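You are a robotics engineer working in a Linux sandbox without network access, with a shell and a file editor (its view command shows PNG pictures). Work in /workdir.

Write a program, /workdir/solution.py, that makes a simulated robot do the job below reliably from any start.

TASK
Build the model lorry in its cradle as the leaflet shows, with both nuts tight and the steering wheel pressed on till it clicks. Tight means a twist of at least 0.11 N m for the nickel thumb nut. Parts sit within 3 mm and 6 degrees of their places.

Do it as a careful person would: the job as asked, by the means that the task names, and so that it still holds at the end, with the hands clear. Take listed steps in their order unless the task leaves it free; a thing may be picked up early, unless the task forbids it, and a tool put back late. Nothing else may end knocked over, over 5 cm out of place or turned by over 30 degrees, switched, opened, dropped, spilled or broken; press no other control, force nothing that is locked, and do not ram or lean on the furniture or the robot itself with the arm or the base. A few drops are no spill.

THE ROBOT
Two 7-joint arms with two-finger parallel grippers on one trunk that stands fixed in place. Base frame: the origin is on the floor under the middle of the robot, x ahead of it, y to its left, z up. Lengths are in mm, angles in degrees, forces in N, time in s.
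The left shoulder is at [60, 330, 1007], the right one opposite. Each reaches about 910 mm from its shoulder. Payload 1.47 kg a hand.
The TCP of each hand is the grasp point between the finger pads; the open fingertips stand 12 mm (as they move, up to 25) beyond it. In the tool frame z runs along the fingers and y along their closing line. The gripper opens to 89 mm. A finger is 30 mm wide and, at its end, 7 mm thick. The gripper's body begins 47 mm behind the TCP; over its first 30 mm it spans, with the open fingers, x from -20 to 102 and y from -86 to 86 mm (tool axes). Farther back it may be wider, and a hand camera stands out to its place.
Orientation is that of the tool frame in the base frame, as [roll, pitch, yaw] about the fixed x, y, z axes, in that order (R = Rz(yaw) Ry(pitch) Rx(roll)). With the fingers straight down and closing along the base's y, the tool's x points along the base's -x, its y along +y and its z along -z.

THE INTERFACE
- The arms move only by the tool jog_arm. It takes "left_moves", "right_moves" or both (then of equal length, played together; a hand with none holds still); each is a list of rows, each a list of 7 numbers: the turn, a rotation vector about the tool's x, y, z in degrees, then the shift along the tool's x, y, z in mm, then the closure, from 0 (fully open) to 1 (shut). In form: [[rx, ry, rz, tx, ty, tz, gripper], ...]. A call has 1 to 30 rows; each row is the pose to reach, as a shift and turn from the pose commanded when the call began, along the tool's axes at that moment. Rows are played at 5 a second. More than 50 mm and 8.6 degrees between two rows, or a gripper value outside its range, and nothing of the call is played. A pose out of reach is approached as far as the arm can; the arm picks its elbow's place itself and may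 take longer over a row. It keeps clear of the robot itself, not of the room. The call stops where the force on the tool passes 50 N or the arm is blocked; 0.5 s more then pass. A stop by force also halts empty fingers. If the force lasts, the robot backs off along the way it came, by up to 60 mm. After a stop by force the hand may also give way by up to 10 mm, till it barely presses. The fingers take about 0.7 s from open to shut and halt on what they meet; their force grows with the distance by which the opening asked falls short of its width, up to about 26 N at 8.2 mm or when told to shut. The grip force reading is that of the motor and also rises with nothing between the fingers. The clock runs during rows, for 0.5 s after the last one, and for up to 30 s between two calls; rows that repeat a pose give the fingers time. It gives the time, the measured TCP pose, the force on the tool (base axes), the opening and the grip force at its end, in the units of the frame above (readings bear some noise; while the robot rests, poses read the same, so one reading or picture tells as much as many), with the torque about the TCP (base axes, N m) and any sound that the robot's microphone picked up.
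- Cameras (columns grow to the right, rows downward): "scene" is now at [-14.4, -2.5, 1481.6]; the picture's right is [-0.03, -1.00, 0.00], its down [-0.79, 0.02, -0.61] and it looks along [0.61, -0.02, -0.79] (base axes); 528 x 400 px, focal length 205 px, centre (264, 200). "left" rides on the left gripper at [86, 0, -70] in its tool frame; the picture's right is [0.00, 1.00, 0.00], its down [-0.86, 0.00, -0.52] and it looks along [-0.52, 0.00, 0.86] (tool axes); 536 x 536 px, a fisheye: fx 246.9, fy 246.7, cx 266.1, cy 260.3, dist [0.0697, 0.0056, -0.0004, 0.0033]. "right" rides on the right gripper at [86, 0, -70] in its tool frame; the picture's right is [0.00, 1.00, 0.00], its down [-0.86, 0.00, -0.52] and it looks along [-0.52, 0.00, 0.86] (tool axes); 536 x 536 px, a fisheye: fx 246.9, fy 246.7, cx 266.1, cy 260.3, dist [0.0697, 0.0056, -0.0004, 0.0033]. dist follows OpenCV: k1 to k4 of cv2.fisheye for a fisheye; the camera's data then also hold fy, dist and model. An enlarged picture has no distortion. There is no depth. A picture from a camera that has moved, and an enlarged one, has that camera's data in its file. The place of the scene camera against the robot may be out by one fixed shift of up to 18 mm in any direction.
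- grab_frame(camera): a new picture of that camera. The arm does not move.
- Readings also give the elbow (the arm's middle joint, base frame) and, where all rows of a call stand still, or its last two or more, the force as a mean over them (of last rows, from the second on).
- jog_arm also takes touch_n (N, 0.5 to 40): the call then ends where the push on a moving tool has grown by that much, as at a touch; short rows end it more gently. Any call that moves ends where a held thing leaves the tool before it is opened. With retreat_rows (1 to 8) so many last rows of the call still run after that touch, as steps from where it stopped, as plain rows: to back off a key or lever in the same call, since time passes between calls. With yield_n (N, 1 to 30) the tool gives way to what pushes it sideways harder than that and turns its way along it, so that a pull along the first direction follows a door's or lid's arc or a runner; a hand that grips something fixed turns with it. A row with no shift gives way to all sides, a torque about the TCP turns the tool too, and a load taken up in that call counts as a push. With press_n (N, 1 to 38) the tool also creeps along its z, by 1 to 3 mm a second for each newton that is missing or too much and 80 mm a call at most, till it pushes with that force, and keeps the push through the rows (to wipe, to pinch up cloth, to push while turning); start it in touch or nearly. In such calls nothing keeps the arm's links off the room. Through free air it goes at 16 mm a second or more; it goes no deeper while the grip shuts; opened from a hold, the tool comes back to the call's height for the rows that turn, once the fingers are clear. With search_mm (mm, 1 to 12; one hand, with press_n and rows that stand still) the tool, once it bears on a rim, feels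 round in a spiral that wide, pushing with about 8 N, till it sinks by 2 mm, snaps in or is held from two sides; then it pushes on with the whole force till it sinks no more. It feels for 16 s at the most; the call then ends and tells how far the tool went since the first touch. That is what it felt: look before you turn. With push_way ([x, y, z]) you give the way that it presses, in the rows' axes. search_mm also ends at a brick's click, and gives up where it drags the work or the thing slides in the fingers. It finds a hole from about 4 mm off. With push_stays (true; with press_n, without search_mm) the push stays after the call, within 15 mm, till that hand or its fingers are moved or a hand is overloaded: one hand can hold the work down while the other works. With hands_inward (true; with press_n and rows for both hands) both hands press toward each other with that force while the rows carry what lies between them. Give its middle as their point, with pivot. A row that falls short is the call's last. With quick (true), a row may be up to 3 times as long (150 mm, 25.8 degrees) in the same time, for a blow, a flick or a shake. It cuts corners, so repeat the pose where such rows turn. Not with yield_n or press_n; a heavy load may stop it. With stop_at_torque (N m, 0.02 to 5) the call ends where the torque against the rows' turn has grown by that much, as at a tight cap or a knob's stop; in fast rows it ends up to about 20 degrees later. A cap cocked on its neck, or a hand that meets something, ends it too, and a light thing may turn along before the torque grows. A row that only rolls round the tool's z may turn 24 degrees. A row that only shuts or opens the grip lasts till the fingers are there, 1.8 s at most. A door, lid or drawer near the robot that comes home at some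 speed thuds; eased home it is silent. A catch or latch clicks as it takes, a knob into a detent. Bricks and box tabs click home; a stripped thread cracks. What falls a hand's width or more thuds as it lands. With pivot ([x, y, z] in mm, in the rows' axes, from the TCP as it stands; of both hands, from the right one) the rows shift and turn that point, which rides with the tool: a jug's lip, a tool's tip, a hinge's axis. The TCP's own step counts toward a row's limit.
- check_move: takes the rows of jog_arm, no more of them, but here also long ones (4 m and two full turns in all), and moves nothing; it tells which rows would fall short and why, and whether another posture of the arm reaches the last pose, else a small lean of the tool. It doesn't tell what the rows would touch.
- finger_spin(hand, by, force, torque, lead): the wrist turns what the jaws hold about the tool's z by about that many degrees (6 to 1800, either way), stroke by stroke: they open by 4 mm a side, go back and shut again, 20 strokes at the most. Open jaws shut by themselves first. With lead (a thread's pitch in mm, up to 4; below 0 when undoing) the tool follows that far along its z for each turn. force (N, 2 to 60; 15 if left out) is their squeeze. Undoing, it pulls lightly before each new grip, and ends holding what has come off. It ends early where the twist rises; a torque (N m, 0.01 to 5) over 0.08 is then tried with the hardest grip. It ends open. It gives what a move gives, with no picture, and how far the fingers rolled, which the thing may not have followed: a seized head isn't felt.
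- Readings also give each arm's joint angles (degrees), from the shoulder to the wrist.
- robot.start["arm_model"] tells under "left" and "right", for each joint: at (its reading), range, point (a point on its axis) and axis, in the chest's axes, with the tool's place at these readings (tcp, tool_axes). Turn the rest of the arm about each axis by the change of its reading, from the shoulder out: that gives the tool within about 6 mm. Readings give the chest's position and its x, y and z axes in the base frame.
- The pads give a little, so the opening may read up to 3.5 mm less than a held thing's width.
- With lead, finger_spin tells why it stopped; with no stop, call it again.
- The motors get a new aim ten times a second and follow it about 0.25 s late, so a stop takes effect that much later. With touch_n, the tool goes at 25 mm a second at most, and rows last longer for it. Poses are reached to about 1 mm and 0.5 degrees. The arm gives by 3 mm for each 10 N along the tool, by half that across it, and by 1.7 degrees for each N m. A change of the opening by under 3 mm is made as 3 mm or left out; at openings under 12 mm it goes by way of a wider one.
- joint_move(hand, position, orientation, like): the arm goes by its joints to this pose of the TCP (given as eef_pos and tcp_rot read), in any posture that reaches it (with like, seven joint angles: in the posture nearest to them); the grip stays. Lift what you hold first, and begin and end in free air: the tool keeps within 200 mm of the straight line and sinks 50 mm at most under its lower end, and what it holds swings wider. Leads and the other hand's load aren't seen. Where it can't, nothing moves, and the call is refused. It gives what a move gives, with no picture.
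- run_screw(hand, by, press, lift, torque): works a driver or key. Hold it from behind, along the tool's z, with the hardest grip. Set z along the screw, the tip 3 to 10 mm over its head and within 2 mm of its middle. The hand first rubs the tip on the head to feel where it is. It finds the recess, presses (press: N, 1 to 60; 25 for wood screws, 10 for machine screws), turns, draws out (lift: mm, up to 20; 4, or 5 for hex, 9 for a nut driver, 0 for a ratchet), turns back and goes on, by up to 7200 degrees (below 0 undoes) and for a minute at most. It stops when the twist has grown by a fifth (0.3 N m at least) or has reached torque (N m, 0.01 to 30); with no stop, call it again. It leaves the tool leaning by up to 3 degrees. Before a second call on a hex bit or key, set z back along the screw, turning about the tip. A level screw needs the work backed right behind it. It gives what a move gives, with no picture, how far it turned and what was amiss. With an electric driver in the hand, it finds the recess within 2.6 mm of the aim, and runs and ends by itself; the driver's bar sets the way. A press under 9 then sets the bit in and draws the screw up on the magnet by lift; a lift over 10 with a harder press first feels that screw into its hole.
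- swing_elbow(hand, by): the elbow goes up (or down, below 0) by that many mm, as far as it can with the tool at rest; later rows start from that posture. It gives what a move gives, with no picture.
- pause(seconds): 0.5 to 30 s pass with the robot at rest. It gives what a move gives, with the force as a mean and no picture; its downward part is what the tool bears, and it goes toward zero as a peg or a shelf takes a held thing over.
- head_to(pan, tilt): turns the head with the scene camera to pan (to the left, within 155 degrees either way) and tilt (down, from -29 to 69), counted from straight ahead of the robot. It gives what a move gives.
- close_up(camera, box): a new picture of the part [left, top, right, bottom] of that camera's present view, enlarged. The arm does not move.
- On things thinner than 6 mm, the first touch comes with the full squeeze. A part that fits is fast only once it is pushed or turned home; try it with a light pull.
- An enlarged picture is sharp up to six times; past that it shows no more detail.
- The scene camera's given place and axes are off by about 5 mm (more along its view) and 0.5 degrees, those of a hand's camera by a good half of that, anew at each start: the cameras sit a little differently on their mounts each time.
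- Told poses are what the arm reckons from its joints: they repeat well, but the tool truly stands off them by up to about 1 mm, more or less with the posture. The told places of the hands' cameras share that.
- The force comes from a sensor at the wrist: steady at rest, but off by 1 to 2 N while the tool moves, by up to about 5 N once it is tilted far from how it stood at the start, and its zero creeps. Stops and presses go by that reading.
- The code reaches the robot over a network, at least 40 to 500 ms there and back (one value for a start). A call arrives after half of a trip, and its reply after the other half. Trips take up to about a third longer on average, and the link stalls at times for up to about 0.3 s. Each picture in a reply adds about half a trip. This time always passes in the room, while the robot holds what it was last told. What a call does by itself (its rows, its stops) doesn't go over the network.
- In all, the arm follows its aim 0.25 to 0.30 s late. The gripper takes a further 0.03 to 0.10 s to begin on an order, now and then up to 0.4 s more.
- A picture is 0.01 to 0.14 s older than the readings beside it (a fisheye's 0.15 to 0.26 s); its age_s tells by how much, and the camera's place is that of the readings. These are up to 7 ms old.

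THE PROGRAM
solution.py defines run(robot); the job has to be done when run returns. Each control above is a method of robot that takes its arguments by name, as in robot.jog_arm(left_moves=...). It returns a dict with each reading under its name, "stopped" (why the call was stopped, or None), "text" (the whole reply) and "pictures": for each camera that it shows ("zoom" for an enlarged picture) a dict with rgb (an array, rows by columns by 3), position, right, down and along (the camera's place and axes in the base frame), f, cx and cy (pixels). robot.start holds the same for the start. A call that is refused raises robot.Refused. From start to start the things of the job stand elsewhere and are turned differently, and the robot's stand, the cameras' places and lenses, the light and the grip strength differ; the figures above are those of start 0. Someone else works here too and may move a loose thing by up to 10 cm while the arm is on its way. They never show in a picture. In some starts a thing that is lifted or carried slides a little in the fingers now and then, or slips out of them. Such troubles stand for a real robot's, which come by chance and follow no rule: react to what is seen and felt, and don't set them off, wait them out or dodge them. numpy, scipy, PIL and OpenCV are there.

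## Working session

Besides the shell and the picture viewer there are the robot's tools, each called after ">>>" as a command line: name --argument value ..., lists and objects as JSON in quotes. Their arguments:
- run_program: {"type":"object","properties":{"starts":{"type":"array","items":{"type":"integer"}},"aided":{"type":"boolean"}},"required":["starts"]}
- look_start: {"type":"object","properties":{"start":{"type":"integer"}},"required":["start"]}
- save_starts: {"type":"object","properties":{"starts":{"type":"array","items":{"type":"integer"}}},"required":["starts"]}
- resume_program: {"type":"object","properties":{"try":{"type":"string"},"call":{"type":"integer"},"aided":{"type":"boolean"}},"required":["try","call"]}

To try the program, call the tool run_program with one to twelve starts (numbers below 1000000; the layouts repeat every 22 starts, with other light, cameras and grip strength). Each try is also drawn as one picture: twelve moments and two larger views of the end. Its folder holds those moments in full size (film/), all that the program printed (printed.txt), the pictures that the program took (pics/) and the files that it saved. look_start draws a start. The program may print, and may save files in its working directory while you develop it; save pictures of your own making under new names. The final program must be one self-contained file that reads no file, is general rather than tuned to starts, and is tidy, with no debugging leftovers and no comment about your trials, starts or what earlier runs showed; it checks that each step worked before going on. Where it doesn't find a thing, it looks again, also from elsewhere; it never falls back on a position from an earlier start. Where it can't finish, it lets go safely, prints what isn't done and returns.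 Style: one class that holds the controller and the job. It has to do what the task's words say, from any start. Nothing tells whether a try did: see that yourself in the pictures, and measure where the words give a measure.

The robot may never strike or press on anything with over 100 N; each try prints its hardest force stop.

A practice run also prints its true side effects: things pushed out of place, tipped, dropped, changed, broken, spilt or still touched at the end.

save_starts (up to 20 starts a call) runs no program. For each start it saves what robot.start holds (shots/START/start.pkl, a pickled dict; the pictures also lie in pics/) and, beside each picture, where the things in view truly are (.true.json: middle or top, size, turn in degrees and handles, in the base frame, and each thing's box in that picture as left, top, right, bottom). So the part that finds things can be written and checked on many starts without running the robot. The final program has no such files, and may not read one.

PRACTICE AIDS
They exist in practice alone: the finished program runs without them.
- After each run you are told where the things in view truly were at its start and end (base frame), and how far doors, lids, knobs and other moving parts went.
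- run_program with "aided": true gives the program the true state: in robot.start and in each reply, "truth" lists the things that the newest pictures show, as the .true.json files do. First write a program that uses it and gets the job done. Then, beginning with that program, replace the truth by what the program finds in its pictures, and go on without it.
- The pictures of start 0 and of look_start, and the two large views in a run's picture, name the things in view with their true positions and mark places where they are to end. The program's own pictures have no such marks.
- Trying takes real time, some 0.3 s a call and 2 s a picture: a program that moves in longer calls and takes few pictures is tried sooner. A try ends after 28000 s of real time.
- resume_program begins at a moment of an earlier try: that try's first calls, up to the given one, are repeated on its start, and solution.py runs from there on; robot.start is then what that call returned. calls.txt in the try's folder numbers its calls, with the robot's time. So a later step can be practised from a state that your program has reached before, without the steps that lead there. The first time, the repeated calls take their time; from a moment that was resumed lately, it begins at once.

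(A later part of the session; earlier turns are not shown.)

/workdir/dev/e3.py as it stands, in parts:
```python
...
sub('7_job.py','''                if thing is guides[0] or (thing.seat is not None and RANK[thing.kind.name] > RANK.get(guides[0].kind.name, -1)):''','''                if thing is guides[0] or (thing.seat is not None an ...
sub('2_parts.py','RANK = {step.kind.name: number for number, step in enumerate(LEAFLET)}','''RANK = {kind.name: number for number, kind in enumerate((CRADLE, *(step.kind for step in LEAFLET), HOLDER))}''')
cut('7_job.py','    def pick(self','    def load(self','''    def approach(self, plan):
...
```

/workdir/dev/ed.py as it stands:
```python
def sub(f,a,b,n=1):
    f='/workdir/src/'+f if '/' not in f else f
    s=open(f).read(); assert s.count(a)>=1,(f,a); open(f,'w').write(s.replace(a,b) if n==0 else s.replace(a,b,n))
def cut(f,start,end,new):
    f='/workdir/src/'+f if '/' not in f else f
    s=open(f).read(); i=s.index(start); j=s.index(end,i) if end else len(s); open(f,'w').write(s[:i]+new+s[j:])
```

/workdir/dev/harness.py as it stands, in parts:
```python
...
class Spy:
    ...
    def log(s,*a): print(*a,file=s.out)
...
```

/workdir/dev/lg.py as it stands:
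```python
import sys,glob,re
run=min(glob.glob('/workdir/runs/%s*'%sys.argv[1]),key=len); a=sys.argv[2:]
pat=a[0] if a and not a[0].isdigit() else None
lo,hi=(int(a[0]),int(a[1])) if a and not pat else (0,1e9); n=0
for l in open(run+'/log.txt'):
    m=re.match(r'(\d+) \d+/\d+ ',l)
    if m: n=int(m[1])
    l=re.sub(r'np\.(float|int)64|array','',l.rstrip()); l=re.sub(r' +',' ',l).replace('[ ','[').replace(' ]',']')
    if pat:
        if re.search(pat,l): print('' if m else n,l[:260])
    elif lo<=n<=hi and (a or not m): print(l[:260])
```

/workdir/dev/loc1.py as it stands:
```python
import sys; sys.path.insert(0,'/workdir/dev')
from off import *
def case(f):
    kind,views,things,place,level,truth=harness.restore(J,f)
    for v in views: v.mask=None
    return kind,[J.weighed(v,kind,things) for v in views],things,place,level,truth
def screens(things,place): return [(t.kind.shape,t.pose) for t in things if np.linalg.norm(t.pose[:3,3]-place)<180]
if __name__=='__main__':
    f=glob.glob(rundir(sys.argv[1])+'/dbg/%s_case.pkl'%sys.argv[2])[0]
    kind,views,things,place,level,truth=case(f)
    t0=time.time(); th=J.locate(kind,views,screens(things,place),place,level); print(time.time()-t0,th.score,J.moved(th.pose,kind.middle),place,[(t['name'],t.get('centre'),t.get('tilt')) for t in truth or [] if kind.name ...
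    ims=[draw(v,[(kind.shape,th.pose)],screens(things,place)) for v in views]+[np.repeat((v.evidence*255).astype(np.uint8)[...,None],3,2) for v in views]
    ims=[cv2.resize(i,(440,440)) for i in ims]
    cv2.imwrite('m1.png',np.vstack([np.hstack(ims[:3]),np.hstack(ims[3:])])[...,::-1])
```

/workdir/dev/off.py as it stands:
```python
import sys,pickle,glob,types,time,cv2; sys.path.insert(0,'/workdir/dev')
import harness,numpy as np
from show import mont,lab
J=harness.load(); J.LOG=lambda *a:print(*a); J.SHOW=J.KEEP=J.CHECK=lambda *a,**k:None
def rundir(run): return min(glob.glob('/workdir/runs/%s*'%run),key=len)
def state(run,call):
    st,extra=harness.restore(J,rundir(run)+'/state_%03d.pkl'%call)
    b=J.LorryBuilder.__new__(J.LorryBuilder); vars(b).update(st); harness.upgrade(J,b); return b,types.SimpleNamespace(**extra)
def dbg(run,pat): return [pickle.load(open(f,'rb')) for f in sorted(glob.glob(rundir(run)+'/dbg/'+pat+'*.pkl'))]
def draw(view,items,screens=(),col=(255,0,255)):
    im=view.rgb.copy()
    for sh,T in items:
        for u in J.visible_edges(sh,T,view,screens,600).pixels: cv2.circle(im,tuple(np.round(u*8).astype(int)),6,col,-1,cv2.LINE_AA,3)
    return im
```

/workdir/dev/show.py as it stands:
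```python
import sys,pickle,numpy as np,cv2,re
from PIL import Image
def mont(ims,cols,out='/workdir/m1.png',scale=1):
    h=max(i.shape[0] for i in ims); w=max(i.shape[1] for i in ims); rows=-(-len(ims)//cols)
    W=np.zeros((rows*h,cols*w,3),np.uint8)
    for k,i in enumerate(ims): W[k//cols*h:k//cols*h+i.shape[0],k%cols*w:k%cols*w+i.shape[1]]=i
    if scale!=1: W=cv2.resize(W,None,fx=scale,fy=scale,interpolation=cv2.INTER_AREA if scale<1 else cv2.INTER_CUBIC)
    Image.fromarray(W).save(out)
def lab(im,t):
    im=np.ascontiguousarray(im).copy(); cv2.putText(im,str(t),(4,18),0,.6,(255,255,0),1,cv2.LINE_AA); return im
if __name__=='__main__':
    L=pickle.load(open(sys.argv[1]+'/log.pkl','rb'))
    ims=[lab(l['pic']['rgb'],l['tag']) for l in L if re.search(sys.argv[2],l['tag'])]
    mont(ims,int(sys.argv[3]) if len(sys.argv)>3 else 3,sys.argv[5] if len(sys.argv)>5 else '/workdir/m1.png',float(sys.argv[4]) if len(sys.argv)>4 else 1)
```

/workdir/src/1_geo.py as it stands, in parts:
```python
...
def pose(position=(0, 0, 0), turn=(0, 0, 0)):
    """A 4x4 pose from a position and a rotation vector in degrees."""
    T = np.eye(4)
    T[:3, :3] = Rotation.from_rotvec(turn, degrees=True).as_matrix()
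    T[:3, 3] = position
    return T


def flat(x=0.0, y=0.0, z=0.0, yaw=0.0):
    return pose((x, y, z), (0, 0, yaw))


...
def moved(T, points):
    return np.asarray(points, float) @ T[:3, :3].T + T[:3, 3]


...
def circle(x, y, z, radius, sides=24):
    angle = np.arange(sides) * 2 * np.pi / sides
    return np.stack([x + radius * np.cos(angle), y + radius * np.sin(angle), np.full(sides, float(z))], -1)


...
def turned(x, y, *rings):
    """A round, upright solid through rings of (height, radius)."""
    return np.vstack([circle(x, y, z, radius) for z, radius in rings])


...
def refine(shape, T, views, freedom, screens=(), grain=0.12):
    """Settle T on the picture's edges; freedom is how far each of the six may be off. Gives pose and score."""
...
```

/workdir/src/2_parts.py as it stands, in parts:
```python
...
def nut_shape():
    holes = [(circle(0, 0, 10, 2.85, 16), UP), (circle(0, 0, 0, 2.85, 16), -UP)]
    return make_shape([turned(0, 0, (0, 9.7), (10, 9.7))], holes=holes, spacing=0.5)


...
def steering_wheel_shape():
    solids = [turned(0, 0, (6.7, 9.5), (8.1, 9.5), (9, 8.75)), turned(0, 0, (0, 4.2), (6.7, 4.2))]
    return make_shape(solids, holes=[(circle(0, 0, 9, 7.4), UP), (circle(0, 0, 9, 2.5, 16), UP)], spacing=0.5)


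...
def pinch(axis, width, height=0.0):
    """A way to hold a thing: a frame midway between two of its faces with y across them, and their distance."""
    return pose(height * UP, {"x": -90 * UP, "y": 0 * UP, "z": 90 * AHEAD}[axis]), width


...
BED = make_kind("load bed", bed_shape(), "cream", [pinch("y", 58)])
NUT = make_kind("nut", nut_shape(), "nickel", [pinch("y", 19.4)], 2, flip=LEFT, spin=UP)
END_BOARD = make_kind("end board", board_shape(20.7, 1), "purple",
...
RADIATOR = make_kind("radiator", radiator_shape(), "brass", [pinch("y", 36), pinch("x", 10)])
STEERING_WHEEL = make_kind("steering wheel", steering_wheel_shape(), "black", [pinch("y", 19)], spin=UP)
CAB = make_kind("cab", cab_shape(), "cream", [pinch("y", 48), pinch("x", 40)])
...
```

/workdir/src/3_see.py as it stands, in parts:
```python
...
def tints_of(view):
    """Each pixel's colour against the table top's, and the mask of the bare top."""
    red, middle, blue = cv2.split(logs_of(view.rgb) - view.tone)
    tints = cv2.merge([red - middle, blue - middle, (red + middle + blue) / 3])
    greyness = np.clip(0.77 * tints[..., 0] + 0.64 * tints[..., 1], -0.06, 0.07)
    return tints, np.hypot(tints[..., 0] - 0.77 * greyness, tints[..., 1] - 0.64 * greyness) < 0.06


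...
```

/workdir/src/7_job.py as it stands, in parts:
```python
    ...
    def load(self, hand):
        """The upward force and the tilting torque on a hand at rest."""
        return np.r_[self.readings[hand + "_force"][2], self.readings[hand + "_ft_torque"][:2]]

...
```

>>> run_program --starts '[1,4,6,10]' --aided true

```text
start 1: the program ran to its end; ended at 1235 s after 603 calls; force stops 0; side effects: none; picture: runs/045_start1/film.png
truly, at the start (base frame, mm): wheel set middle [319.0, 221.0, 759.0], turned -47.0 degrees; wheel set middle [335.0, 139.0, 759.0], turned -34.0 degrees; wheel set middle [405.0, 61.0, 759.0], turned -55.0 degrees; lorry chassis middle [562.0, -24.0, 767.0], turned -50.0 degrees; brass radiator middle [417.0, 144.0, 757.0], turned -136.0 degrees; teal bonnet middle [560.0, 374.0, 755.0], turned -154.0 degrees; red seat middle [408.0, 219.0, 753.0], turned 164.0 degrees; cream cab middle [454.0, 309.0, 769.0], turned 21.0 degrees; teal cab roof middle [611.0, 248.0, 747.0], turned -80.0 degrees; load bed middle [668.0, -194.0, 753.0], turned 12.0 degrees; side board middle [747.0, -129.0, 758.0], turned -41.0 degrees; side board middle [771.0, -102.0, 758.0], turned -41.0 degrees; end board middle [794.0, -75.0, 758.0], turned -41.0 degrees; end board middle [818.0, -48.0, 758.0], turned -41.0 degrees; steering wheel middle [443.0, 190.0, 744.0], turned -53.0 degrees; nickel thumb nut middle [526.0, 232.0, 745.0], turned -142.0 degrees
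truly, at the end (base frame, mm): wheel set middle [610.0, 71.0, 769.0], turned -45.0 degrees; wheel set middle [543.0, 138.0, 769.0], turned -45.0 degrees; wheel set middle [640.0, 41.0, 769.0], turned -45.0 degrees; lorry chassis middle [591.0, 89.0, 789.0], turned -45.0 degrees; brass radiator middle [524.0, 156.0, 802.0], turned 135.0 degrees; teal bonnet middle [542.0, 139.0, 800.0], turned 135.0 degrees; red seat middle [578.0, 102.0, 798.0], turned -45.0 degrees; cream cab middle [570.0, 110.0, 808.0], turned -46.0 degrees; teal cab roof middle [569.0, 110.0, 838.0], turned 134.0 degrees; load bed middle [626.0, 55.0, 798.0], turned 135.0 degrees; side board middle [607.0, 37.0, 809.0], turned -44.0 degrees; side board middle [644.0, 74.0, 809.0], turned -44.0 degrees; end board middle [589.0, 92.0, 809.0], turned -135.0 degrees; end board middle [663.0, 18.0, 809.0], turned 45.0 degrees; steering wheel middle [564.0, 116.0, 812.0], turned -37.0 degrees; nickel thumb nut middle [644.0, 37.0, 800.0], turned -82.0 degrees
Setback: the chassis slipped out of the fingers.
Setback: the radiator slipped out of the fingers.
The lorry is built.

start 4: the program ran to its end; ended at 2047 s after 814 calls; force stops 0; side effects: none; picture: runs/045_start4/film.png
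truly, at the start (base frame, mm): wheel set middle [339.0, -76.0, 759.0], turned 7.0 degrees; wheel set middle [261.0, -131.0, 759.0], turned -99.0 degrees; wheel set middle [265.0, -198.0, 759.0], turned -84.0 degrees; lorry chassis middle [279.0, -350.0, 767.0], turned -72.0 degrees; brass radiator middle [422.0, -24.0, 757.0], turned -73.0 degrees; teal bonnet middle [430.0, -181.0, 755.0], turned 175.0 degrees; red seat middle [553.0, -304.0, 753.0], turned -4.0 degrees; cream cab middle [446.0, -79.0, 769.0], turned 109.0 degrees; teal cab roof middle [523.0, -187.0, 747.0], turned 53.0 degrees; load bed middle [326.0, -585.0, 753.0], turned -105.0 degrees; side board middle [422.0, -578.0, 758.0], turned -90.0 degrees; side board middle [458.0, -578.0, 758.0], turned -90.0 degrees; end board middle [494.0, -577.0, 758.0], turned -90.0 degrees; end board middle [530.0, -577.0, 758.0], turned -90.0 degrees; steering wheel middle [280.0, -56.0, 744.0], turned -153.0 degrees; nickel thumb nut middle [435.0, -708.0, 745.0], turned -137.0 degrees
truly, at the end (base frame, mm): wheel set middle [432.0, -381.0, 769.0], turned -90.0 degrees; wheel set middle [433.0, -286.0, 769.0], turned -90.0 degrees; wheel set middle [433.0, -424.0, 769.0], turned -90.0 degrees; lorry chassis middle [432.0, -354.0, 789.0], turned -90.0 degrees; brass radiator middle [422.0, -24.0, 757.0], turned -73.0 degrees; teal bonnet middle [430.0, -181.0, 755.0], turned 175.0 degrees; red seat middle [553.0, -304.0, 753.0], turned -4.0 degrees; cream cab middle [446.0, -79.0, 769.0], turned 109.0 degrees; teal cab roof middle [523.0, -187.0, 747.0], turned 53.0 degrees; load bed middle [432.0, -402.0, 798.0], turned 89.0 degrees; side board middle [420.0, -588.0, 758.0], turned -89.0 degrees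; side board middle [458.0, -583.0, 758.0], turned -89.0 degrees; end board middle [493.0, -578.0, 758.0], turned -89.0 degrees; end board middle [529.0, -577.0, 758.0], turned -89.0 degrees; steering wheel middle [280.0, -56.0, 744.0], turned -153.0 degrees; nickel thumb nut middle [427.0, -390.0, 805.0], turned -26.0 degrees
Setback: the wheel set slipped out of the fingers.
Setback: the load bed slipped out of the fingers.
Setback: the load bed slipped out of the fingers.
Setback: the load bed slipped out of the fingers.
Setback: the nut is not home.
Setback: no hold suits the nut.
Setback: no hold suits the nut.
Setback: no hold suits the nut.
Setback: no hold suits the nut.
Setback: no hold suits the nut.
Setback: no hold suits the nut.
Setback: no hold suits the nut.
Setback: no hold suits the nut.
Setback: no hold suits the nut.
Setback: no hold suits the nut.
Setback: no hold suits the nut.
Setback: no hold suits the nut.
Setback: no hold suits the nut.
Giving up: too many setbacks.
Not done: 2 x nut, 2 x end board, 2 x side board, 1 x seat, 1 x bonnet, 1 x radiator, 1 x steering wheel, 1 x cab, 1 x roof.

start 6: the program ran to its end; ended at 2582 s after 1172 calls; force stops 0; side effects: none; picture: runs/045_start6/film.png
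truly, at the start (base frame, mm): wheel set middle [490.0, 214.0, 759.0], turned 95.0 degrees; wheel set middle [577.0, 287.0, 759.0], turned -13.0 degrees; wheel set middle [502.0, 43.0, 759.0], turned -49.0 degrees; lorry chassis middle [703.0, 88.0, 768.0], turned -56.0 degrees; brass radiator middle [594.0, 176.0, 757.0], turned -72.0 degrees; teal bonnet middle [540.0, -169.0, 755.0], turned -50.0 degrees; red seat middle [665.0, 282.0, 753.0], turned 41.0 degrees; cream cab middle [734.0, 245.0, 769.0], turned 155.0 degrees; teal cab roof middle [827.0, 262.0, 747.0], turned -23.0 degrees; load bed middle [532.0, -324.0, 753.0], turned -138.0 degrees; side board middle [631.0, -206.0, 758.0], turned -96.0 degrees; side board middle [667.0, -209.0, 758.0], turned -96.0 degrees; end board middle [703.0, -213.0, 758.0], turned -96.0 degrees; end board middle [739.0, -217.0, 758.0], turned -96.0 degrees; steering wheel middle [718.0, -98.0, 744.0], turned 37.0 degrees; nickel thumb nut middle [809.0, -69.0, 745.0], turned -119.0 degrees
truly, at the end (base frame, mm): wheel set middle [632.0, -29.0, 769.0], turned 90.0 degrees; wheel set middle [632.0, 64.0, 769.0], turned -90.0 degrees; wheel set middle [632.0, -73.0, 769.0], turned -90.0 degrees; lorry chassis middle [631.0, -3.0, 789.0], turned -90.0 degrees; brass radiator middle [631.0, 92.0, 802.0], turned -90.0 degrees; teal bonnet middle [631.0, 67.0, 800.0], turned -89.0 degrees; red seat middle [632.0, 16.0, 798.0], turned -90.0 degrees; cream cab middle [632.0, 28.0, 808.0], turned 91.0 degrees; teal cab roof middle [632.0, 28.0, 838.0], turned -89.0 degrees; load bed middle [632.0, -51.0, 798.0], turned -89.0 degrees; side board middle [605.0, -52.0, 809.0], turned 91.0 degrees; side board middle [658.0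, -50.0, 809.0], turned -89.0 degrees; end board middle [632.0, -103.0, 809.0], turned 1.0 degrees; end board middle [631.0, 1.0, 809.0], turned 1.0 degrees; steering wheel middle [631.0, 35.0, 811.0], turned 158.0 degrees; nickel thumb nut middle [631.0, -77.0, 800.0], turned -48.0 degrees
Setback: the wheel set slipped out of the fingers.
Setback: the wheel set is not where it was.
Setback: the left arm was stopped on its way.
Setback: the wheel set slipped out of the fingers.
Setback: the wheel set slipped out of the fingers.
Setback: the chassis slipped out of the fingers.
Setback: no hold suits the end board.
Setback: the side board slipped out of the fingers.
Setback: the side board slipped out of the fingers.
Setback: a side board was not found.
Setback: the seat slipped out of the fingers.
Setback: the radiator slipped out of the fingers.
Setback: the radiator does not go onto its seat.
The lorry is built.

start 10: the program ran to its end; ended at 1625 s after 776 calls; force stops 0; side effects: none; picture: runs/045_start10/film.png
truly, at the start (base frame, mm): wheel set middle [310.0, -19.0, 759.0], turned -130.0 degrees; wheel set middle [322.0, -94.0, 759.0], turned -85.0 degrees; wheel set middle [302.0, -236.0, 759.0], turned -90.0 degrees; lorry chassis middle [287.0, -381.0, 767.0], turned -109.0 degrees; brass radiator middle [522.0, -74.0, 757.0], turned -143.0 degrees; teal bonnet middle [467.0, -145.0, 755.0], turned 57.0 degrees; red seat middle [424.0, -41.0, 753.0], turned 87.0 degrees; cream cab middle [562.0, -380.0, 769.0], turned -178.0 degrees; teal cab roof middle [537.0, -258.0, 747.0], turned 89.0 degrees; load bed middle [296.0, -659.0, 753.0], turned 166.0 degrees; side board middle [445.0, -576.0, 758.0], turned -78.0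 degrees; side board middle [480.0, -568.0, 758.0], turned -78.0 degrees; end board middle [515.0, -561.0, 758.0], turned -78.0 degrees; end board middle [551.0, -554.0, 758.0], turned -78.0 degrees; steering wheel middle [250.0, -98.0, 744.0], turned -47.0 degrees; nickel thumb nut middle [571.0, -317.0, 745.0], turned -18.0 degrees
truly, at the end (base frame, mm): wheel set middle [433.0, -330.0, 769.0], turned -90.0 degrees; wheel set middle [433.0, -236.0, 769.0], turned -90.0 degrees; wheel set middle [433.0, -373.0, 769.0], turned -90.0 degrees; lorry chassis middle [433.0, -303.0, 789.0], turned -89.0 degrees; brass radiator middle [431.0, -208.0, 802.0], turned -89.0 degrees; teal bonnet middle [432.0, -234.0, 800.0], turned -89.0 degrees; red seat middle [432.0, -284.0, 798.0], turned -89.0 degrees; cream cab middle [562.0, -380.0, 769.0], turned -178.0 degrees; teal cab roof middle [537.0, -258.0, 747.0], turned 89.0 degrees; load bed middle [434.0, -351.0, 798.0], turned -89.0 degrees; side board middle [408.0, -351.0, 809.0], turned -89.0 degrees; side board middle [460.0, -350.0, 809.0], turned -89.0 degrees; end board middle [435.0, -403.0, 809.0], turned 1.0 degrees; end board middle [433.0, -299.0, 809.0], turned -179.0 degrees; steering wheel middle [268.0, -92.0, 744.0], turned -90.0 degrees; nickel thumb nut middle [434.0, -377.0, 800.0], turned -106.0 degrees
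Setback: the wheel set slipped out of the fingers.
Setback: the chassis slipped out of the fingers.
Setback: the nut slipped out of the fingers.
Setback: the nut is not seen in the fingers.
Setback: the right arm was stopped on its way.
Setback: the right arm was stopped on its way.
Setback: the right arm was stopped on its way.
Setback: joint_move was refused (it found no way there; nothing moved).
Setback: the steering wheel slipped out of the fingers.
Setback: no hold suits the steering wheel.
Setback: no hold suits the steering wheel.
Setback: no hold suits the steering wheel.
Setback: no hold suits the steering wheel.
Setback: no hold suits the steering wheel.
Setback: no hold suits the steering wheel.
Setback: no hold suits the steering wheel.
Setback: no hold suits the steering wheel.
Setback: no hold suits the steering wheel.
Giving up: too many setbacks.
Not done: 1 x steering wheel, 1 x cab, 1 x roof.
```

```bash
cd /workdir; for s in 4; do python3 dev/ev.py 045_start$s | grep -v "^[0-9]* \(found\|cal\|cradle\|refit\|grasp\|down\|placed\|holder\|search\)" | cut -c1-150 | head -70; done
```

```text
62 plan wheel set (right, c2.6 w4, tip, [0, 0, 12.22], [-8.97, -0, 0], [0.16, -0, 0], goal 0 room 20.0) (+2)
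67 plan wheel set (right, c2.0 w4, tip, [0, 0, 12.22], [-8.81, 0, 0], [0.16, -0, 0], goal 0 room 20.0) 
84 sits [-0.27 -0.71 -0.29] [-0.39 -0.1 0.26] aside 0.7 rise -0.0
84 plan wheel set (right, c2.7 w4, tip, [0, 0, 12.22], [6.42, -0, 0], [0.29, -0, 0], goal 0 room 20.0) (+1)
87 plan wheel set (right, c2.0 w4, tip, [0, 0, 12.22], [96.94, 0, -0], [0.29, -0, 0], goal 0 room 15.8) 
99 INJECT wheel set height 34.0 w 0.0
99 SETBACK the wheel set slipped out of the fingers
111 locate wheel set 0.57 [388.72 -380.73 763.62] 9.25
111 sits [0.33 41.05 -4.84] [-9.24 -0.43 0.33] aside 44.1 rise 1.1
111 sits [43.33 41.05 -4.84] [-9.24 -0.43 0.33] aside 61.7 rise 1.1
111 plan wheel set (right, c4.6 w4, tip, [0, -1.17, 14.12], [0.56, -0.75, 0.4], [0.19, -10, 0], goal 0 room 3.4) 
114 plan wheel set (right, c4.3 w4, tip, [0, -1.17, 14.12], [0.74, -0.75, 0.4], [0.19, -10, 0], goal 0 room 3.3) 
131 sits [0.17 0.15 -0.6] [0.18 -0.02 0.16] aside 0.2 rise -0.5
131 plan wheel set (right, c2.7 w4, tip, [0, 0, 12.22], [6.42, -0, 0], [0.23, -0, 0], goal 0 room 20.0) 
134 plan wheel set (right, c2.7 w4, tip, [0, 0, 12.22], [5.85, 0, 0], [0.23, -0, 0], goal 0 room 20.0) 
154 sits [-0 -0.77 -0.27] [-0.48 0 0.41] aside 0.6 rise 0.0
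154 plan chassis (right, c4.8 w44, tip, [14, -0, 16], [-71.72, 0, -0], [-89.79, -0, 0], goal 0 room 20.0) 
157 plan chassis (right, c4.6 w44, tip, [14, -0, 16], [-71.63, 0, -0], [-89.79, -0, 0], goal 0 room 20.0) 
174 sits [0.4 0.57 -0.29] [0.06 0.46 0.11] aside 0.9 rise 0.5
174 plan load bed (right, c5.5 w58, tip, [0, 0, 5], [-104.5, -0, -0], [90.19, -0, 0], goal 0 room 20.0) 
177 plan load bed (right, c5.4 w58, tip, [0, 0, 5], [-104.55, 0, 0], [90.19, -0, 0], goal 0 room 20.0) 
187 INJECT load bed height 80.0 w 0.0
187 SETBACK the load bed slipped out of the fingers
199 locate load bed 0.76 [407.4 -491.84 751.19] 6.68
199 sits [-88.27 25.1 -42.28] [-5.68 -4.58 82.11] aside 93.8 rise -38.7
199 plan load bed (right, c8.0 w58, tip, [-36, 0, 16], [-7.62, 0.26, 6.68], [90.19, -0, 0], goal 0 room 9.4) 
202 plan load bed (right, c7.6 w58, tip, [-36, 0, 16], [-7.6, 0.26, 6.68], [90.19, -0, 0], goal 0 room 9.3) 
209 SETBACK the load bed slipped out of the fingers
221 locate load bed 0.78 [398.69 -487.28 751.29] 3.77
221 sits [-84.67 33.39 -42.22] [-3.45 2.22 81.21] aside 91.6 rise -38.2
221 plan load bed (right, c8.1 w58, tip, [-36, 0, 18], [-8.61, 3.61, 1.08], [90.19, -0, 0], goal 0 room 7.0) 
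224 plan load bed (right, c7.7 w58, tip, [-36, 0, 16], [-8.62, 3.61, 1.08], [90.19, -0, 0], goal 0 room 6.2) 
234 INJECT load bed height 78.0 w 0.0
234 SETBACK the load bed slipped out of the fingers
246 locate load bed 0.74 [386.86 -485.13 748.54] 0.0
246 sits [-82.56 45.81 -45] [0 0 62.01] aside 94.4 rise -45.0
246 plan load bed (right, c9.1 w58, tip, [-36, 0, 18], [-27.8, -0, 0], [90.19, -0, 0], goal 0 room 2.9) 
249 plan load bed (right, c8.3 w58, tip, [-36, 0, 18], [-27.96, -0, 0], [90.19, -0, 0], goal 0 room 3.4) 
265 sits [0.07 -0.28 0.66] [-0.02 -0.35 -0.25] aside 0.3 rise 1.0
265 plan nut (right, c4.8 w19, tip, [0, 0, 7], [30.05, 0, -0], [-120.38, -0, 0], goal 1 room 7.1) (+1)
268 plan nut (right, c4.6 w19, tip, [0, 0, 7], [30.05, 0, -0], [-120.38, -0, 0], goal 1 room 7.1) 
276 apparent 0.97 SLID
294 SETBACK the nut is not home
308 locate nut 0.15 [614.94 -229.61 774.85] 86.48
317 locate nut 0.1 [621 -341.05 762.09] 73.78
326 locate nut 0.22 [420.73 -389.29 842.6] 38.85
335 locate nut 0.21 [389.52 -343.91 757.19] 84.47
347 locate nut 0.08 [601.99 -239.88 771.25] 81.9
356 locate nut 0.29 [433.02 -472.12 743.84] 77.06
368 locate nut 0.08 [770.11 -282.03 796.31] 54.76
377 locate nut 0.1 [735.04 -438.69 758.79] 41.95
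386 locate nut 0.11 [760.94 -503.41 756.09] 41.53
398 locate nut 0.34 [433.36 -240.56 740.74] 34.09
398 sits [186.4 3.47 -62.92] [32.7 9.67 2.5] aside 187.3 rise -57.5
398 sits [134.4 3.47 -62.92] [32.7 9.67 2.5] aside 135.3 rise -57.5
398 plan nut None (+6)
398 SETBACK no hold suits the nut
411 locate nut 0.12 [611.27 -264.46 785.28] 71.39
420 locate nut 0.15 [613.9 -341.75 777.85] 81.93
429 locate nut 0.42 [434.11 -238.62 741.18] 78.57
429 sits [194.09 0.41 -59.33] [3.01 -78.53 2.99] aside 189.2 rise -49.8
429 sits [142.09 0.41 -59.33] [3.01 -78.53 2.99] aside 137.2 rise -49.8
429 plan nut None (+12)
429 SETBACK no hold suits the nut
442 locate nut 0.17 [595.14 -236.35 748.65] 87.45
451 locate nut 0.16 [595.36 -236.11 748.49] 86.99
460 locate nut 0.12 [619.76 -357.78 768.49] 87.87
469 locate nut 0.44 [433.44 -240.57 740.35] 87.13
469 sits [192.24 0.72 -59.43] [0.37 -87.13 -0.4] aside 187.2 rise -49.7
469 sits [140.24 0.72 -59.43] [0.37 -87.13 -0.4] aside 135.2 rise -49.7
```

```bash
cd /workdir && cat dev/dbg.py; python3 dev/lg.py 045_start4 268 296 | cut -c1-200; python3 dev/dbg.py 045_start4 '^(268|27.|28.|29.)_' 5 0.55
```

```text
import sys,glob,re,cv2,numpy as np
sys.path.insert(0,'/workdir/dev')
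from show import mont
run=min(glob.glob('/workdir/runs/%s*'%sys.argv[1]),key=len)
fs=[f for f in sorted(glob.glob(run+'/dbg/*.jpg')) if re.search(sys.argv[2],f.split('/')[-1])]
print([f.split('/')[-1][:-4] for f in fs])
cols=int(sys.argv[3]) if len(sys.argv)>3 else 3
mont([cv2.imread(f)[...,::-1] for f in fs],cols,scale=float(sys.argv[4]) if len(sys.argv)>4 else 1)
268 349/540 jog_a r 12 [436.7, -708.7, 813.5] [179.9, 0.0, 29.7] w 49.6 F [0.1, -0.4, 0.2] [-69, 26, 26, 112, -16, 45, -64]
 refit nut [0.57 0.57] [-0.75 0.76 -0.02] 0.0
plan nut ('right', 'c4.6 w19', 'tip', ([0., 0., 7.]), ([30.05, 0. , -0.]), ([-120.38, -0. , 0.]), 'goal 1 room 7.1')
270 351/542 jog_a r 2 [436.8, -708.6, 813.6] [179.9, 0.0, 29.7] w 49.6 F [0.0, -0.5, 0.2] [-69, 26, 26, 112, -16, 45, -64]
271 352/544 jog_a r 5 [435.8, -707.1, 784.1] [179.9, 0.0, 30.2] w 31.6 F [-0.2, -0.4, 0.2] [-68, 29, 24, 113, -18, 41, -63]
272 352/545 jog_a r 2 {'touch_n': 3} [436.3, -708.1, 774.9] [179.9, 0.0, 30.2] w 31.6 F [0.0, -0.6, 0.2] [-68, 30, 24, 113, -18, 40, -63]
273 353/547 jog_a r 4 {'touch_n': 3} [436.5, -708.2, 769.1] [179.9, 0.0, 30.2] w 31.6 F [-0.2, -0.5, 0.2] [-67, 31, 23, 113, -19, 39, -62]
274 354/548 jog_a r 2 [436.5, -708.3, 769.2] [179.9, 0.0, 30.2] w 19.7 F [-0.1, -0.6, 0.3] [-67, 31, 23, 113, -19, 39, -62]
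grasp [-0.46 -0.53 0.4] [0.1 -0. 0.15] 19.7
275 355/550 jog_a r 3 [435.9, -708.1, 814.0] [179.9, 0.0, 30.2] w 19.7 F [-0.1, -0.4, 0.0] [-69, 26, 25, 113, -15, 45, -65]
276 358/556 jog_a r 25 [453.8, -338.2, 853.4] [-180.0, -0.1, -120.0] w 19.7 F [0.1, -0.2, -0.2] [-46, -6, 44, 142, 6, 42, 114]
 truth in hand [-0.43 0.74 25.01] tilt 0
 truth in hand [-0.9 1.11 25.16] tilt 0
 apparent 0.97 SLID
 hand nut [0.33 0.54] [-3.96 0.52 5.58] [-0. -1.62 -0.]
 lorry 0.56 [-0.15 0.47 0.64] [-0.01 -0.02 0.1]
error [-22.76 -41.] [-1.29 0.82 -0.14]
279 361/558 jog_a r 2 [453.4, -338.4, 862.7] [-180.0, -0.2, -120.0] w 19.7 F [-0.3, -0.2, -0.2] [-45, -7, 44, 142, 7, 44, 113]
280 362/560 jog_a r 6 [432.0, -378.9, 843.5] [179.9, -1.2, -120.9] w 19.7 F [0.2, -0.6, -0.1] [-47, -8, 40, 146, 6, 41, 109]
 truth in hand [-1.01 1.09 25.34] tilt 1
 truth in hand [-0.79 0.88 25.4] tilt 1
 apparent 0.05
 hand nut [0.51 0.51] [-0.05 0.04 -0.03] [-0. -0. -0.]
 lorry 0.5 [-0.08 0.14 -0.06] [-0.04 -0.03 -0.1]
error [-0.93 -0.52] [-0.45 0.2 0.63]
283 366/562 jog_a r 2 [430.8, -379.0, 841.1] [-179.7, -1.8, -120.0] w 19.7 F [-0.1, -0.5, 0.1] [-47, -8, 41, 146, 5, 40, 110]
hover [0.26 -0.32] [0.3 0.17 -0.38]
284 367/565 jog_a r 8 {'touch_n': 2} [430.9, -379.1, 834.3] [-179.7, -1.8, -120.0] w 19.7 F [-0.2, -0.3, 0.2] [-47, -6, 41, 147, 4, 39, 110] stopped in row 8 (right hand): the force on the tool change
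down -0.1 [-0.16 0.22 5.46]
285 368/566 jog_a r 2 [431.0, -379.1, 834.3] [-179.7, -1.8, -120.1] w 27.5 F [-0.1, -0.4, 0.3] [-47, -6, 41, 147, 4, 39, 110]
286 369/567 jog_a r 2 [430.6, -378.5, 859.2] [-179.7, -1.8, -120.0] w 27.5 F [-0.2, -0.1, 0.0] [-46, -11, 40, 145, 7, 44, 108]
 lorry 0.54 [0.06 -0.12 -0.06] [-0.03 -0.02 0.01]
 placed nut [0.14 0.13 0.12 0.13]
289 372/570 jog_a r 2 [430.6, -378.5, 859.2] [-179.7, -1.8, -120.0] w 27.5 F [-0.2, -0.2, 0.1] [-46, -11, 40, 145, 7, 44, 108]
290 372/572 jog_a r 6 [392.8, -334.9, 858.4] [-179.7, -1.8, -120.1] w 27.5 F [0.2, -0.2, 0.1] [-39, -21, 40, 153, 16, 45, 108]
 lorry 0.52 [0.01 0.02 0.15] [-0.03 -0.01 0.]
 placed nut [0.11 0.11 0.1 0.12]
293 376/574 jog_a r 2 [392.8, -334.8, 858.4] [-179.7, -1.8, -120.0] w 27.5 F [0.1, 0.0, 0.1] [-39, -21, 40, 153, 16, 45, 108]
294 376/576 jog_a r 7 [487.9, -388.5, 858.0] [-179.7, -1.8, -120.0] w 27.5 F [0.3, -0.1, 0.0] [-48, 3, 41, 134, -5, 45, 117]
 lorry 0.53 [0.08 -0.04 -0.15] [-0.06 -0.02 -0.]
 placed nut [0.09 0.09 0.11 0.11]
SETBACK the nut is not home
['278_hand_nut', '278_lorry', '282_hand_nut', '282_lorry', '288_lorry', '288_placed_nut', '292_lorry', '292_placed_nut', '296_lorry', '296_placed_nut']
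```

View /workdir/m1.png

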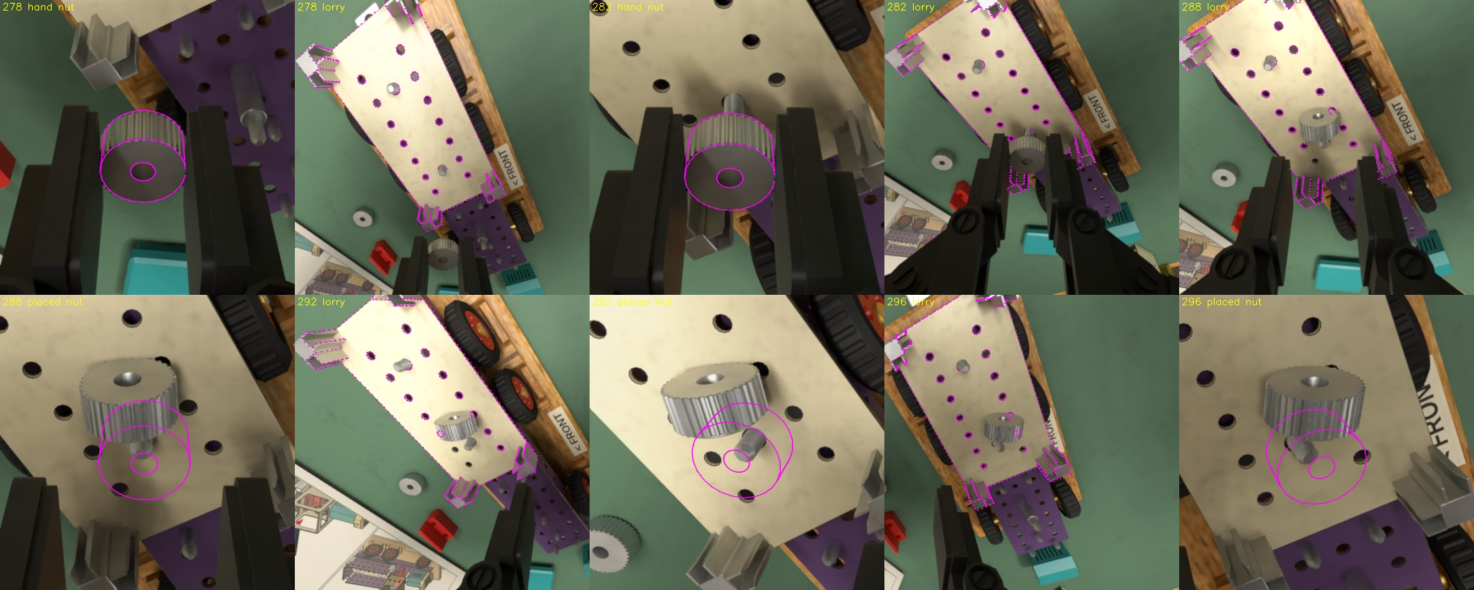

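```bash
cd /workdir && grep "^cal " runs/045_start4/log.txt; cat > dev/t2.py <<'E'
from off import *
v,(T,)=dbg('045_start4','278_hand')[0]
eye=v.pose[:3,3]; mid=J.moved(T,J.NUT.middle); ray=(mid-eye)/np.linalg.norm(mid-eye); print(mid,eye,ray)
ims=[]
for d in range(-10,5,2):
    U=J.flat(*d*ray)@T
    U2,s=J.refine(J.NUT.shape,U,[v],(0.3,0.3,0.3,0.05,.3,0.05),grain=0.12)
    print(d,round(s,3),J.moved(U2,J.NUT.middle))
    if d in(-6,0): ims.append(draw(v,[(J.NUT.shape,U2)])[130:430,130:400])
cv2.imwrite('m1.png',cv2.resize(np.hstack(ims+[v.rgb[130:430,130:400]]),None,fx=1.8,fy=1.8)[...,::-1])
E
python3 dev/t2.py
```

```text
cal right [   1.29   -4.62    1.99   -0.08    0.06   -0.35  433.14 -354.84   90.16] 740.035606758793 rms [0.22 0.09 0.47]
cal left [   0.69    0.81    1.17    0.11    0.22    0.16  433.28 -354.4    89.89] 740.035606758793 rms [0.2  0.19 0.36]
[-4.56  0.52 29.38] [ 89.23   1.29 -66.11] [-0.7  -0.01  0.71]
-10 0.268 [ 2.41  0.66 22.24]
-8 0.31 [ 1.03  0.58 23.71]
-6 0.367 [-0.34  0.58 25.19]
-4 0.45 [-1.74  0.64 26.64]
-2 0.518 [-3.17  0.58 28.01]
0 0.54 [-4.55  0.55 29.37]
2 0.495 [-5.95  0.49 30.72]
4 0.417 [-7.37  0.4  32.09]
```

View /workdir/m1.png

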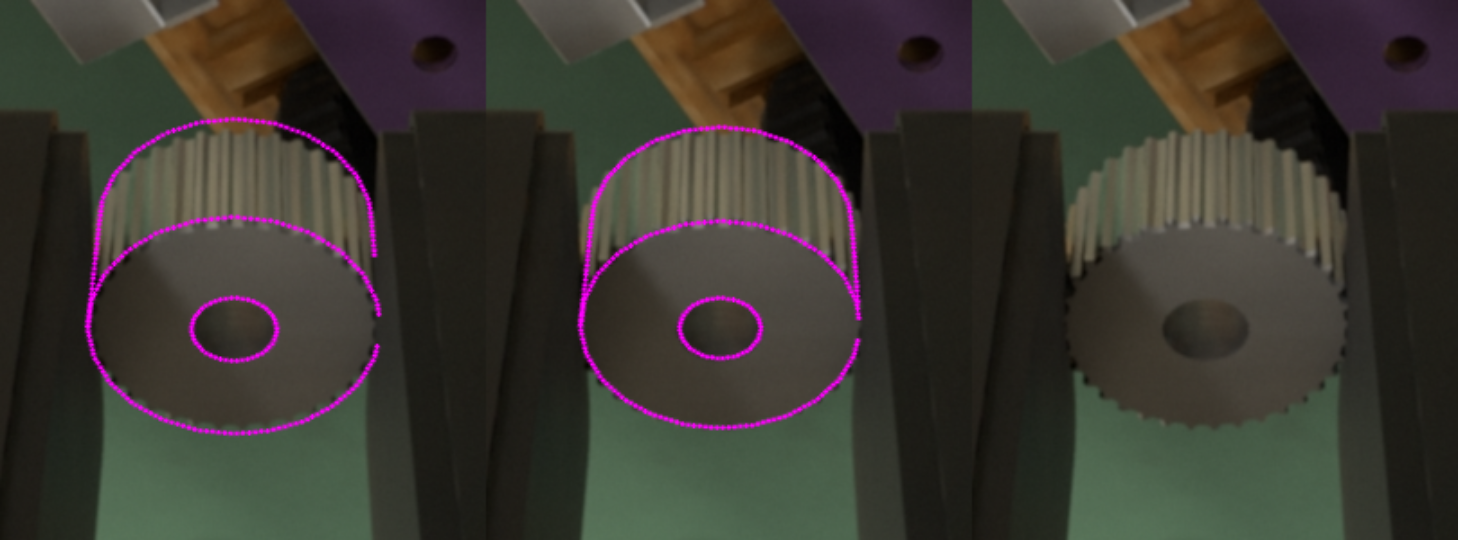

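```bash
cd /workdir && cat > dev/bias.py <<'E'
from off import *
import re,collections
kinds={k.name.replace(' ','_'):k for k in J.LOOSE+J.BOARDS}
res=collections.defaultdict(list)
for run in sorted(glob.glob('/workdir/runs/04[0-5]*')+glob.glob('/workdir/runs/03[5-6]*')):
    if not glob.glob(run+'/log.txt') or 'SLID' in open(run+'/log.txt').read() and '045' not in run: continue
    seen=collections.Counter()
    for f in sorted(glob.glob(run+'/dbg/*_hand_*.pkl')):
        name=f.split('_hand_')[1][:-4]; k=kinds[name]
        if len(sys.argv)>1 and name not in sys.argv[1:]: continue
        seen[name]+=1
        if seen[name]>(4 if len(sys.argv)>1 else 2): continue
        v,(T,)=pickle.load(open(f,'rb')); v.mask=None
        eye=v.pose[:3,3]; mid=J.moved(T,k.middle); ray=(mid-eye)/np.linalg.norm(mid-eye)
        ds=np.arange(-6,11,2.); sc=[J.refine(k.shape,J.flat(*d*ray)@T,[v],(0.3,0.3,0.3,0.05,.3,0.05),grain=0.12)[1] for d in ds]
        i=int(np.clip(np.argmax(sc),1,len(ds)-2)); a,b,c=sc[i-1:i+2]
        res[name].append((ds[i]+np.clip((a-c)/(a-2*b+c),-2,2),max(sc)-sc[3],max(sc)))
for n,r in res.items():
    r=np.array(r); print(n,len(r),'d med %.1f'%np.median(r[:,0]),np.percentile(r[:,0],[0,15,85,100]),'gain max %.2f'%r[:,1].max(),'score',np.percentile(r[:,2],[0,50]))
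E
time python3 dev/bias.py; grep -h -B3 -A1 SLID runs/04[0-5]*/log.txt runs/03*/log.txt | grep "hand " | grep -v truth | cut -c1-120
```

```text
wheel_set 26 d med 0.1 [-0.5  -0.13  0.44  1.31] gain max 0.03 score [0.46 0.57]
chassis 19 d med -0.0 [-0.51 -0.17  0.08  0.29] gain max 0.00 score [0.61 0.78]
load_bed 20 d med 0.1 [-0.6  -0.18  0.4   1.08] gain max 0.01 score [0.38 0.63]
nut 20 d med 4.3 [-0.44  2.69  5.    5.68] gain max 0.12 score [0.24 0.63]
end_board 14 d med 0.2 [-1.71 -0.4   2.76  8.23] gain max 0.04 score [0.43 0.61]
side_board 12 d med 0.0 [-5.41 -1.83  7.07 10.  ] gain max 0.07 score [0.46 0.57]
seat 12 d med 0.3 [-0.61 -0.41  1.    1.33] gain max 0.03 score [0.54 0.73]
bonnet 12 d med 0.3 [-0.16 -0.13  0.63  0.9 ] gain max 0.00 score [0.57 0.68]
radiator 12 d med 0.1 [-0.3  -0.11  0.62  0.79] gain max 0.00 score [0.62 0.81]
steering_wheel 10 d med 1.0 [0.33 0.44 1.6  2.21] gain max 0.05 score [0.7  0.76]
cab 10 d med 0.2 [-0.07  0.09  0.35  0.48] gain max 0.00 score [0.68 0.75]
roof 10 d med 0.2 [-0.21 -0.07  0.62  0.88] gain max 0.00 score [0.5  0.58]
   hand side board [0.48 0.64] [-11.12  -0.47  -5.01] [ -0.01 -19.9    0.03]
   hand side board [0.56 0.59] [-3.46  0.36 -6.83] [-0.    5.73  0.04]
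   hand load bed [0.44 0.58] [-0.07 -0.17  2.55] [0.02 0.02 0.01]
   hand end board [0.54 0.6 ] [ 3.21 -0.03  5.03] [ 0.    2.09 -0.01]
   hand end board [0.61 0.63] [ 2.08 -0.03  5.98] [-0.    0.82 -0.02]
   hand nut [0.33 0.54] [-3.96  0.52  5.58] [-0.   -1.62 -0.  ]
   hand radiator [0.45 0.6 ] [-9.25  0.45 -0.03] [ -0.01 -17.14   0.01]
   hand end board [0.71 0.71] [-0.31  0.19 -0.  ] [-0.    0.01  0.  ]
   hand end board [0.87 0.87] [-5.51  0.04 -3.02] [ -0.   -12.53   0.01]
   hand side board [0.52 0.52] [-8.84 -0.03 -4.3 ] [-0.01 -2.51  0.03]
   hand seat [0.48 0.53] [-1.47  0.08 -2.33] [-0.   -6.14  0.  ]
   hand seat [0.53 0.69] [ 1.92 -0.04  1.41] [0.   5.51 0.  ]
   hand load bed [0.63 0.63] [-0.53 -0.19  0.02] [ 0.01  0.   -0.03]
   hand load bed [0.35 0.76] [-2.54  0.    4.69] [ 0.   -2.75 -0.  ]
   hand nut [0.29 0.59] [1.45 0.09 0.38] [-0.   16.28  0.  ]
real	0m47.980s
user	0m38.508s
sys	0m7.502s
```

```bash
cd /workdir/dev && cat > e4.py <<'E'
from ed import *
sub('2_parts.py','turned(0, 0, (0, 9.7), (10, 9.7))','turned(0, 0, (0, 9.35), (10, 9.35))')
sub('2_parts.py','circle(0, 0, 10, 2.85, 16), UP), (circle(0, 0, 0, 2.85, 16)','circle(0, 0, 10, 2.75, 16), UP), (circle(0, 0, 0, 2.75, 16)')
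sub('2_parts.py','[pinch("y", 19.4)]','[pinch("y", 19)]')
sub('2_parts.py','(6.7, 9.5), (8.1, 9.5), (9, 8.75)','(6.7, 9.43), (8.1, 9.43), (9, 8.7)')
E
python3 e4.py; cd ..; python3 dev/bias.py nut steering_wheel; python3 dev/dbg.py 045_start4 '^(299|30.|31.|32.|33.|39.)_.*(search|locate)' 1 0.5
```

```text
nut 36 d med 0.1 [-4.38 -1.84  0.63  3.  ] gain max 0.13 score [0.25 0.61]
steering_wheel 12 d med 0.3 [-0.23 -0.12  1.37  1.74] gain max 0.03 score [0.71 0.77]
['300_search_nut', '309_locate_nut', '318_locate_nut', '327_locate_nut', '336_locate_nut', '339_search_nut', '390_search_nut', '399_locate_nut']
```

View /workdir/m1.png

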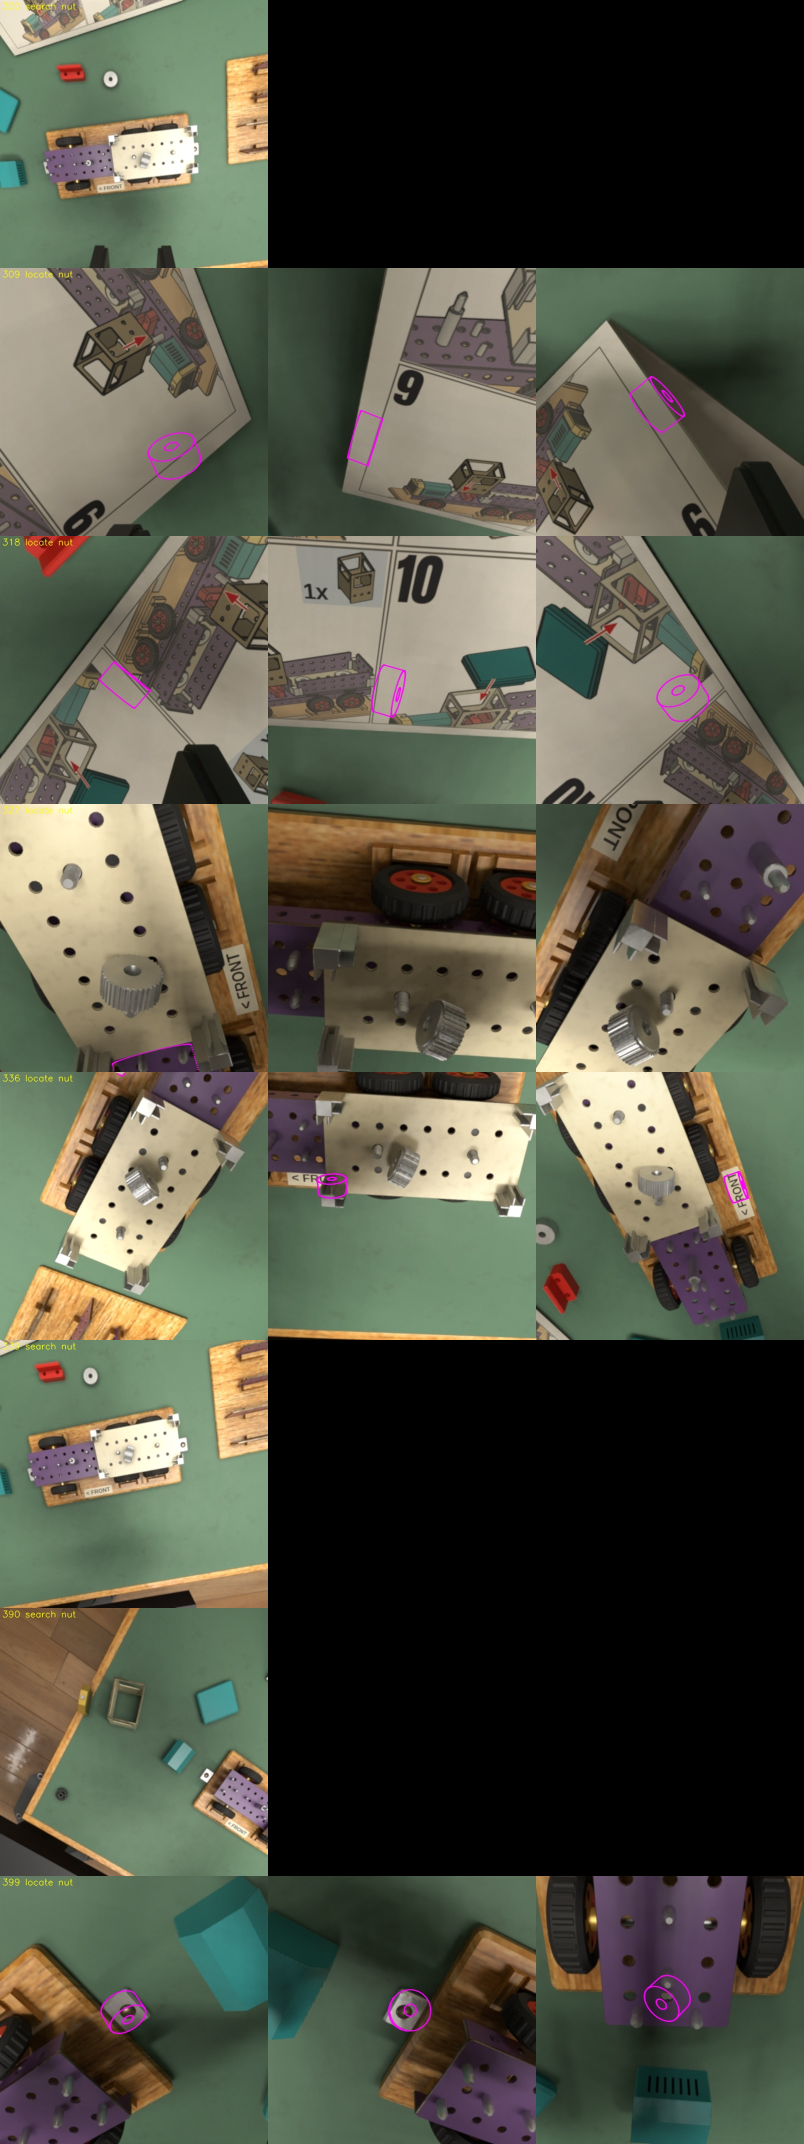

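```bash
cd /workdir && cat > dev/t2.py <<'E'
from loc1 import *
rows=[]
for c in (327,336):
    kind,views,things,place,level,truth=case(rundir('045_start4')+'/dbg/%d_case.pkl'%c)
    for v in views[:3 if c==327 else 1]:
        t,b=J.tints_of(v)
        g=lambda x,lo,hi:np.repeat(np.clip((x-lo)/(hi-lo)*255,0,255).astype(np.uint8)[...,None],3,2)
        rows.append(np.hstack([cv2.resize(i,(300,300)) for i in (v.rgb,g(v.evidence,0,1),g(t[...,0],0.1,.4),g(t[...,1],-.15,.25),g(t[...,2],-1,1.2))]))
cv2.imwrite('m1.png',np.vstack(rows)[...,::-1])
E
python3 dev/t2.py
```

```text
(no output)
```

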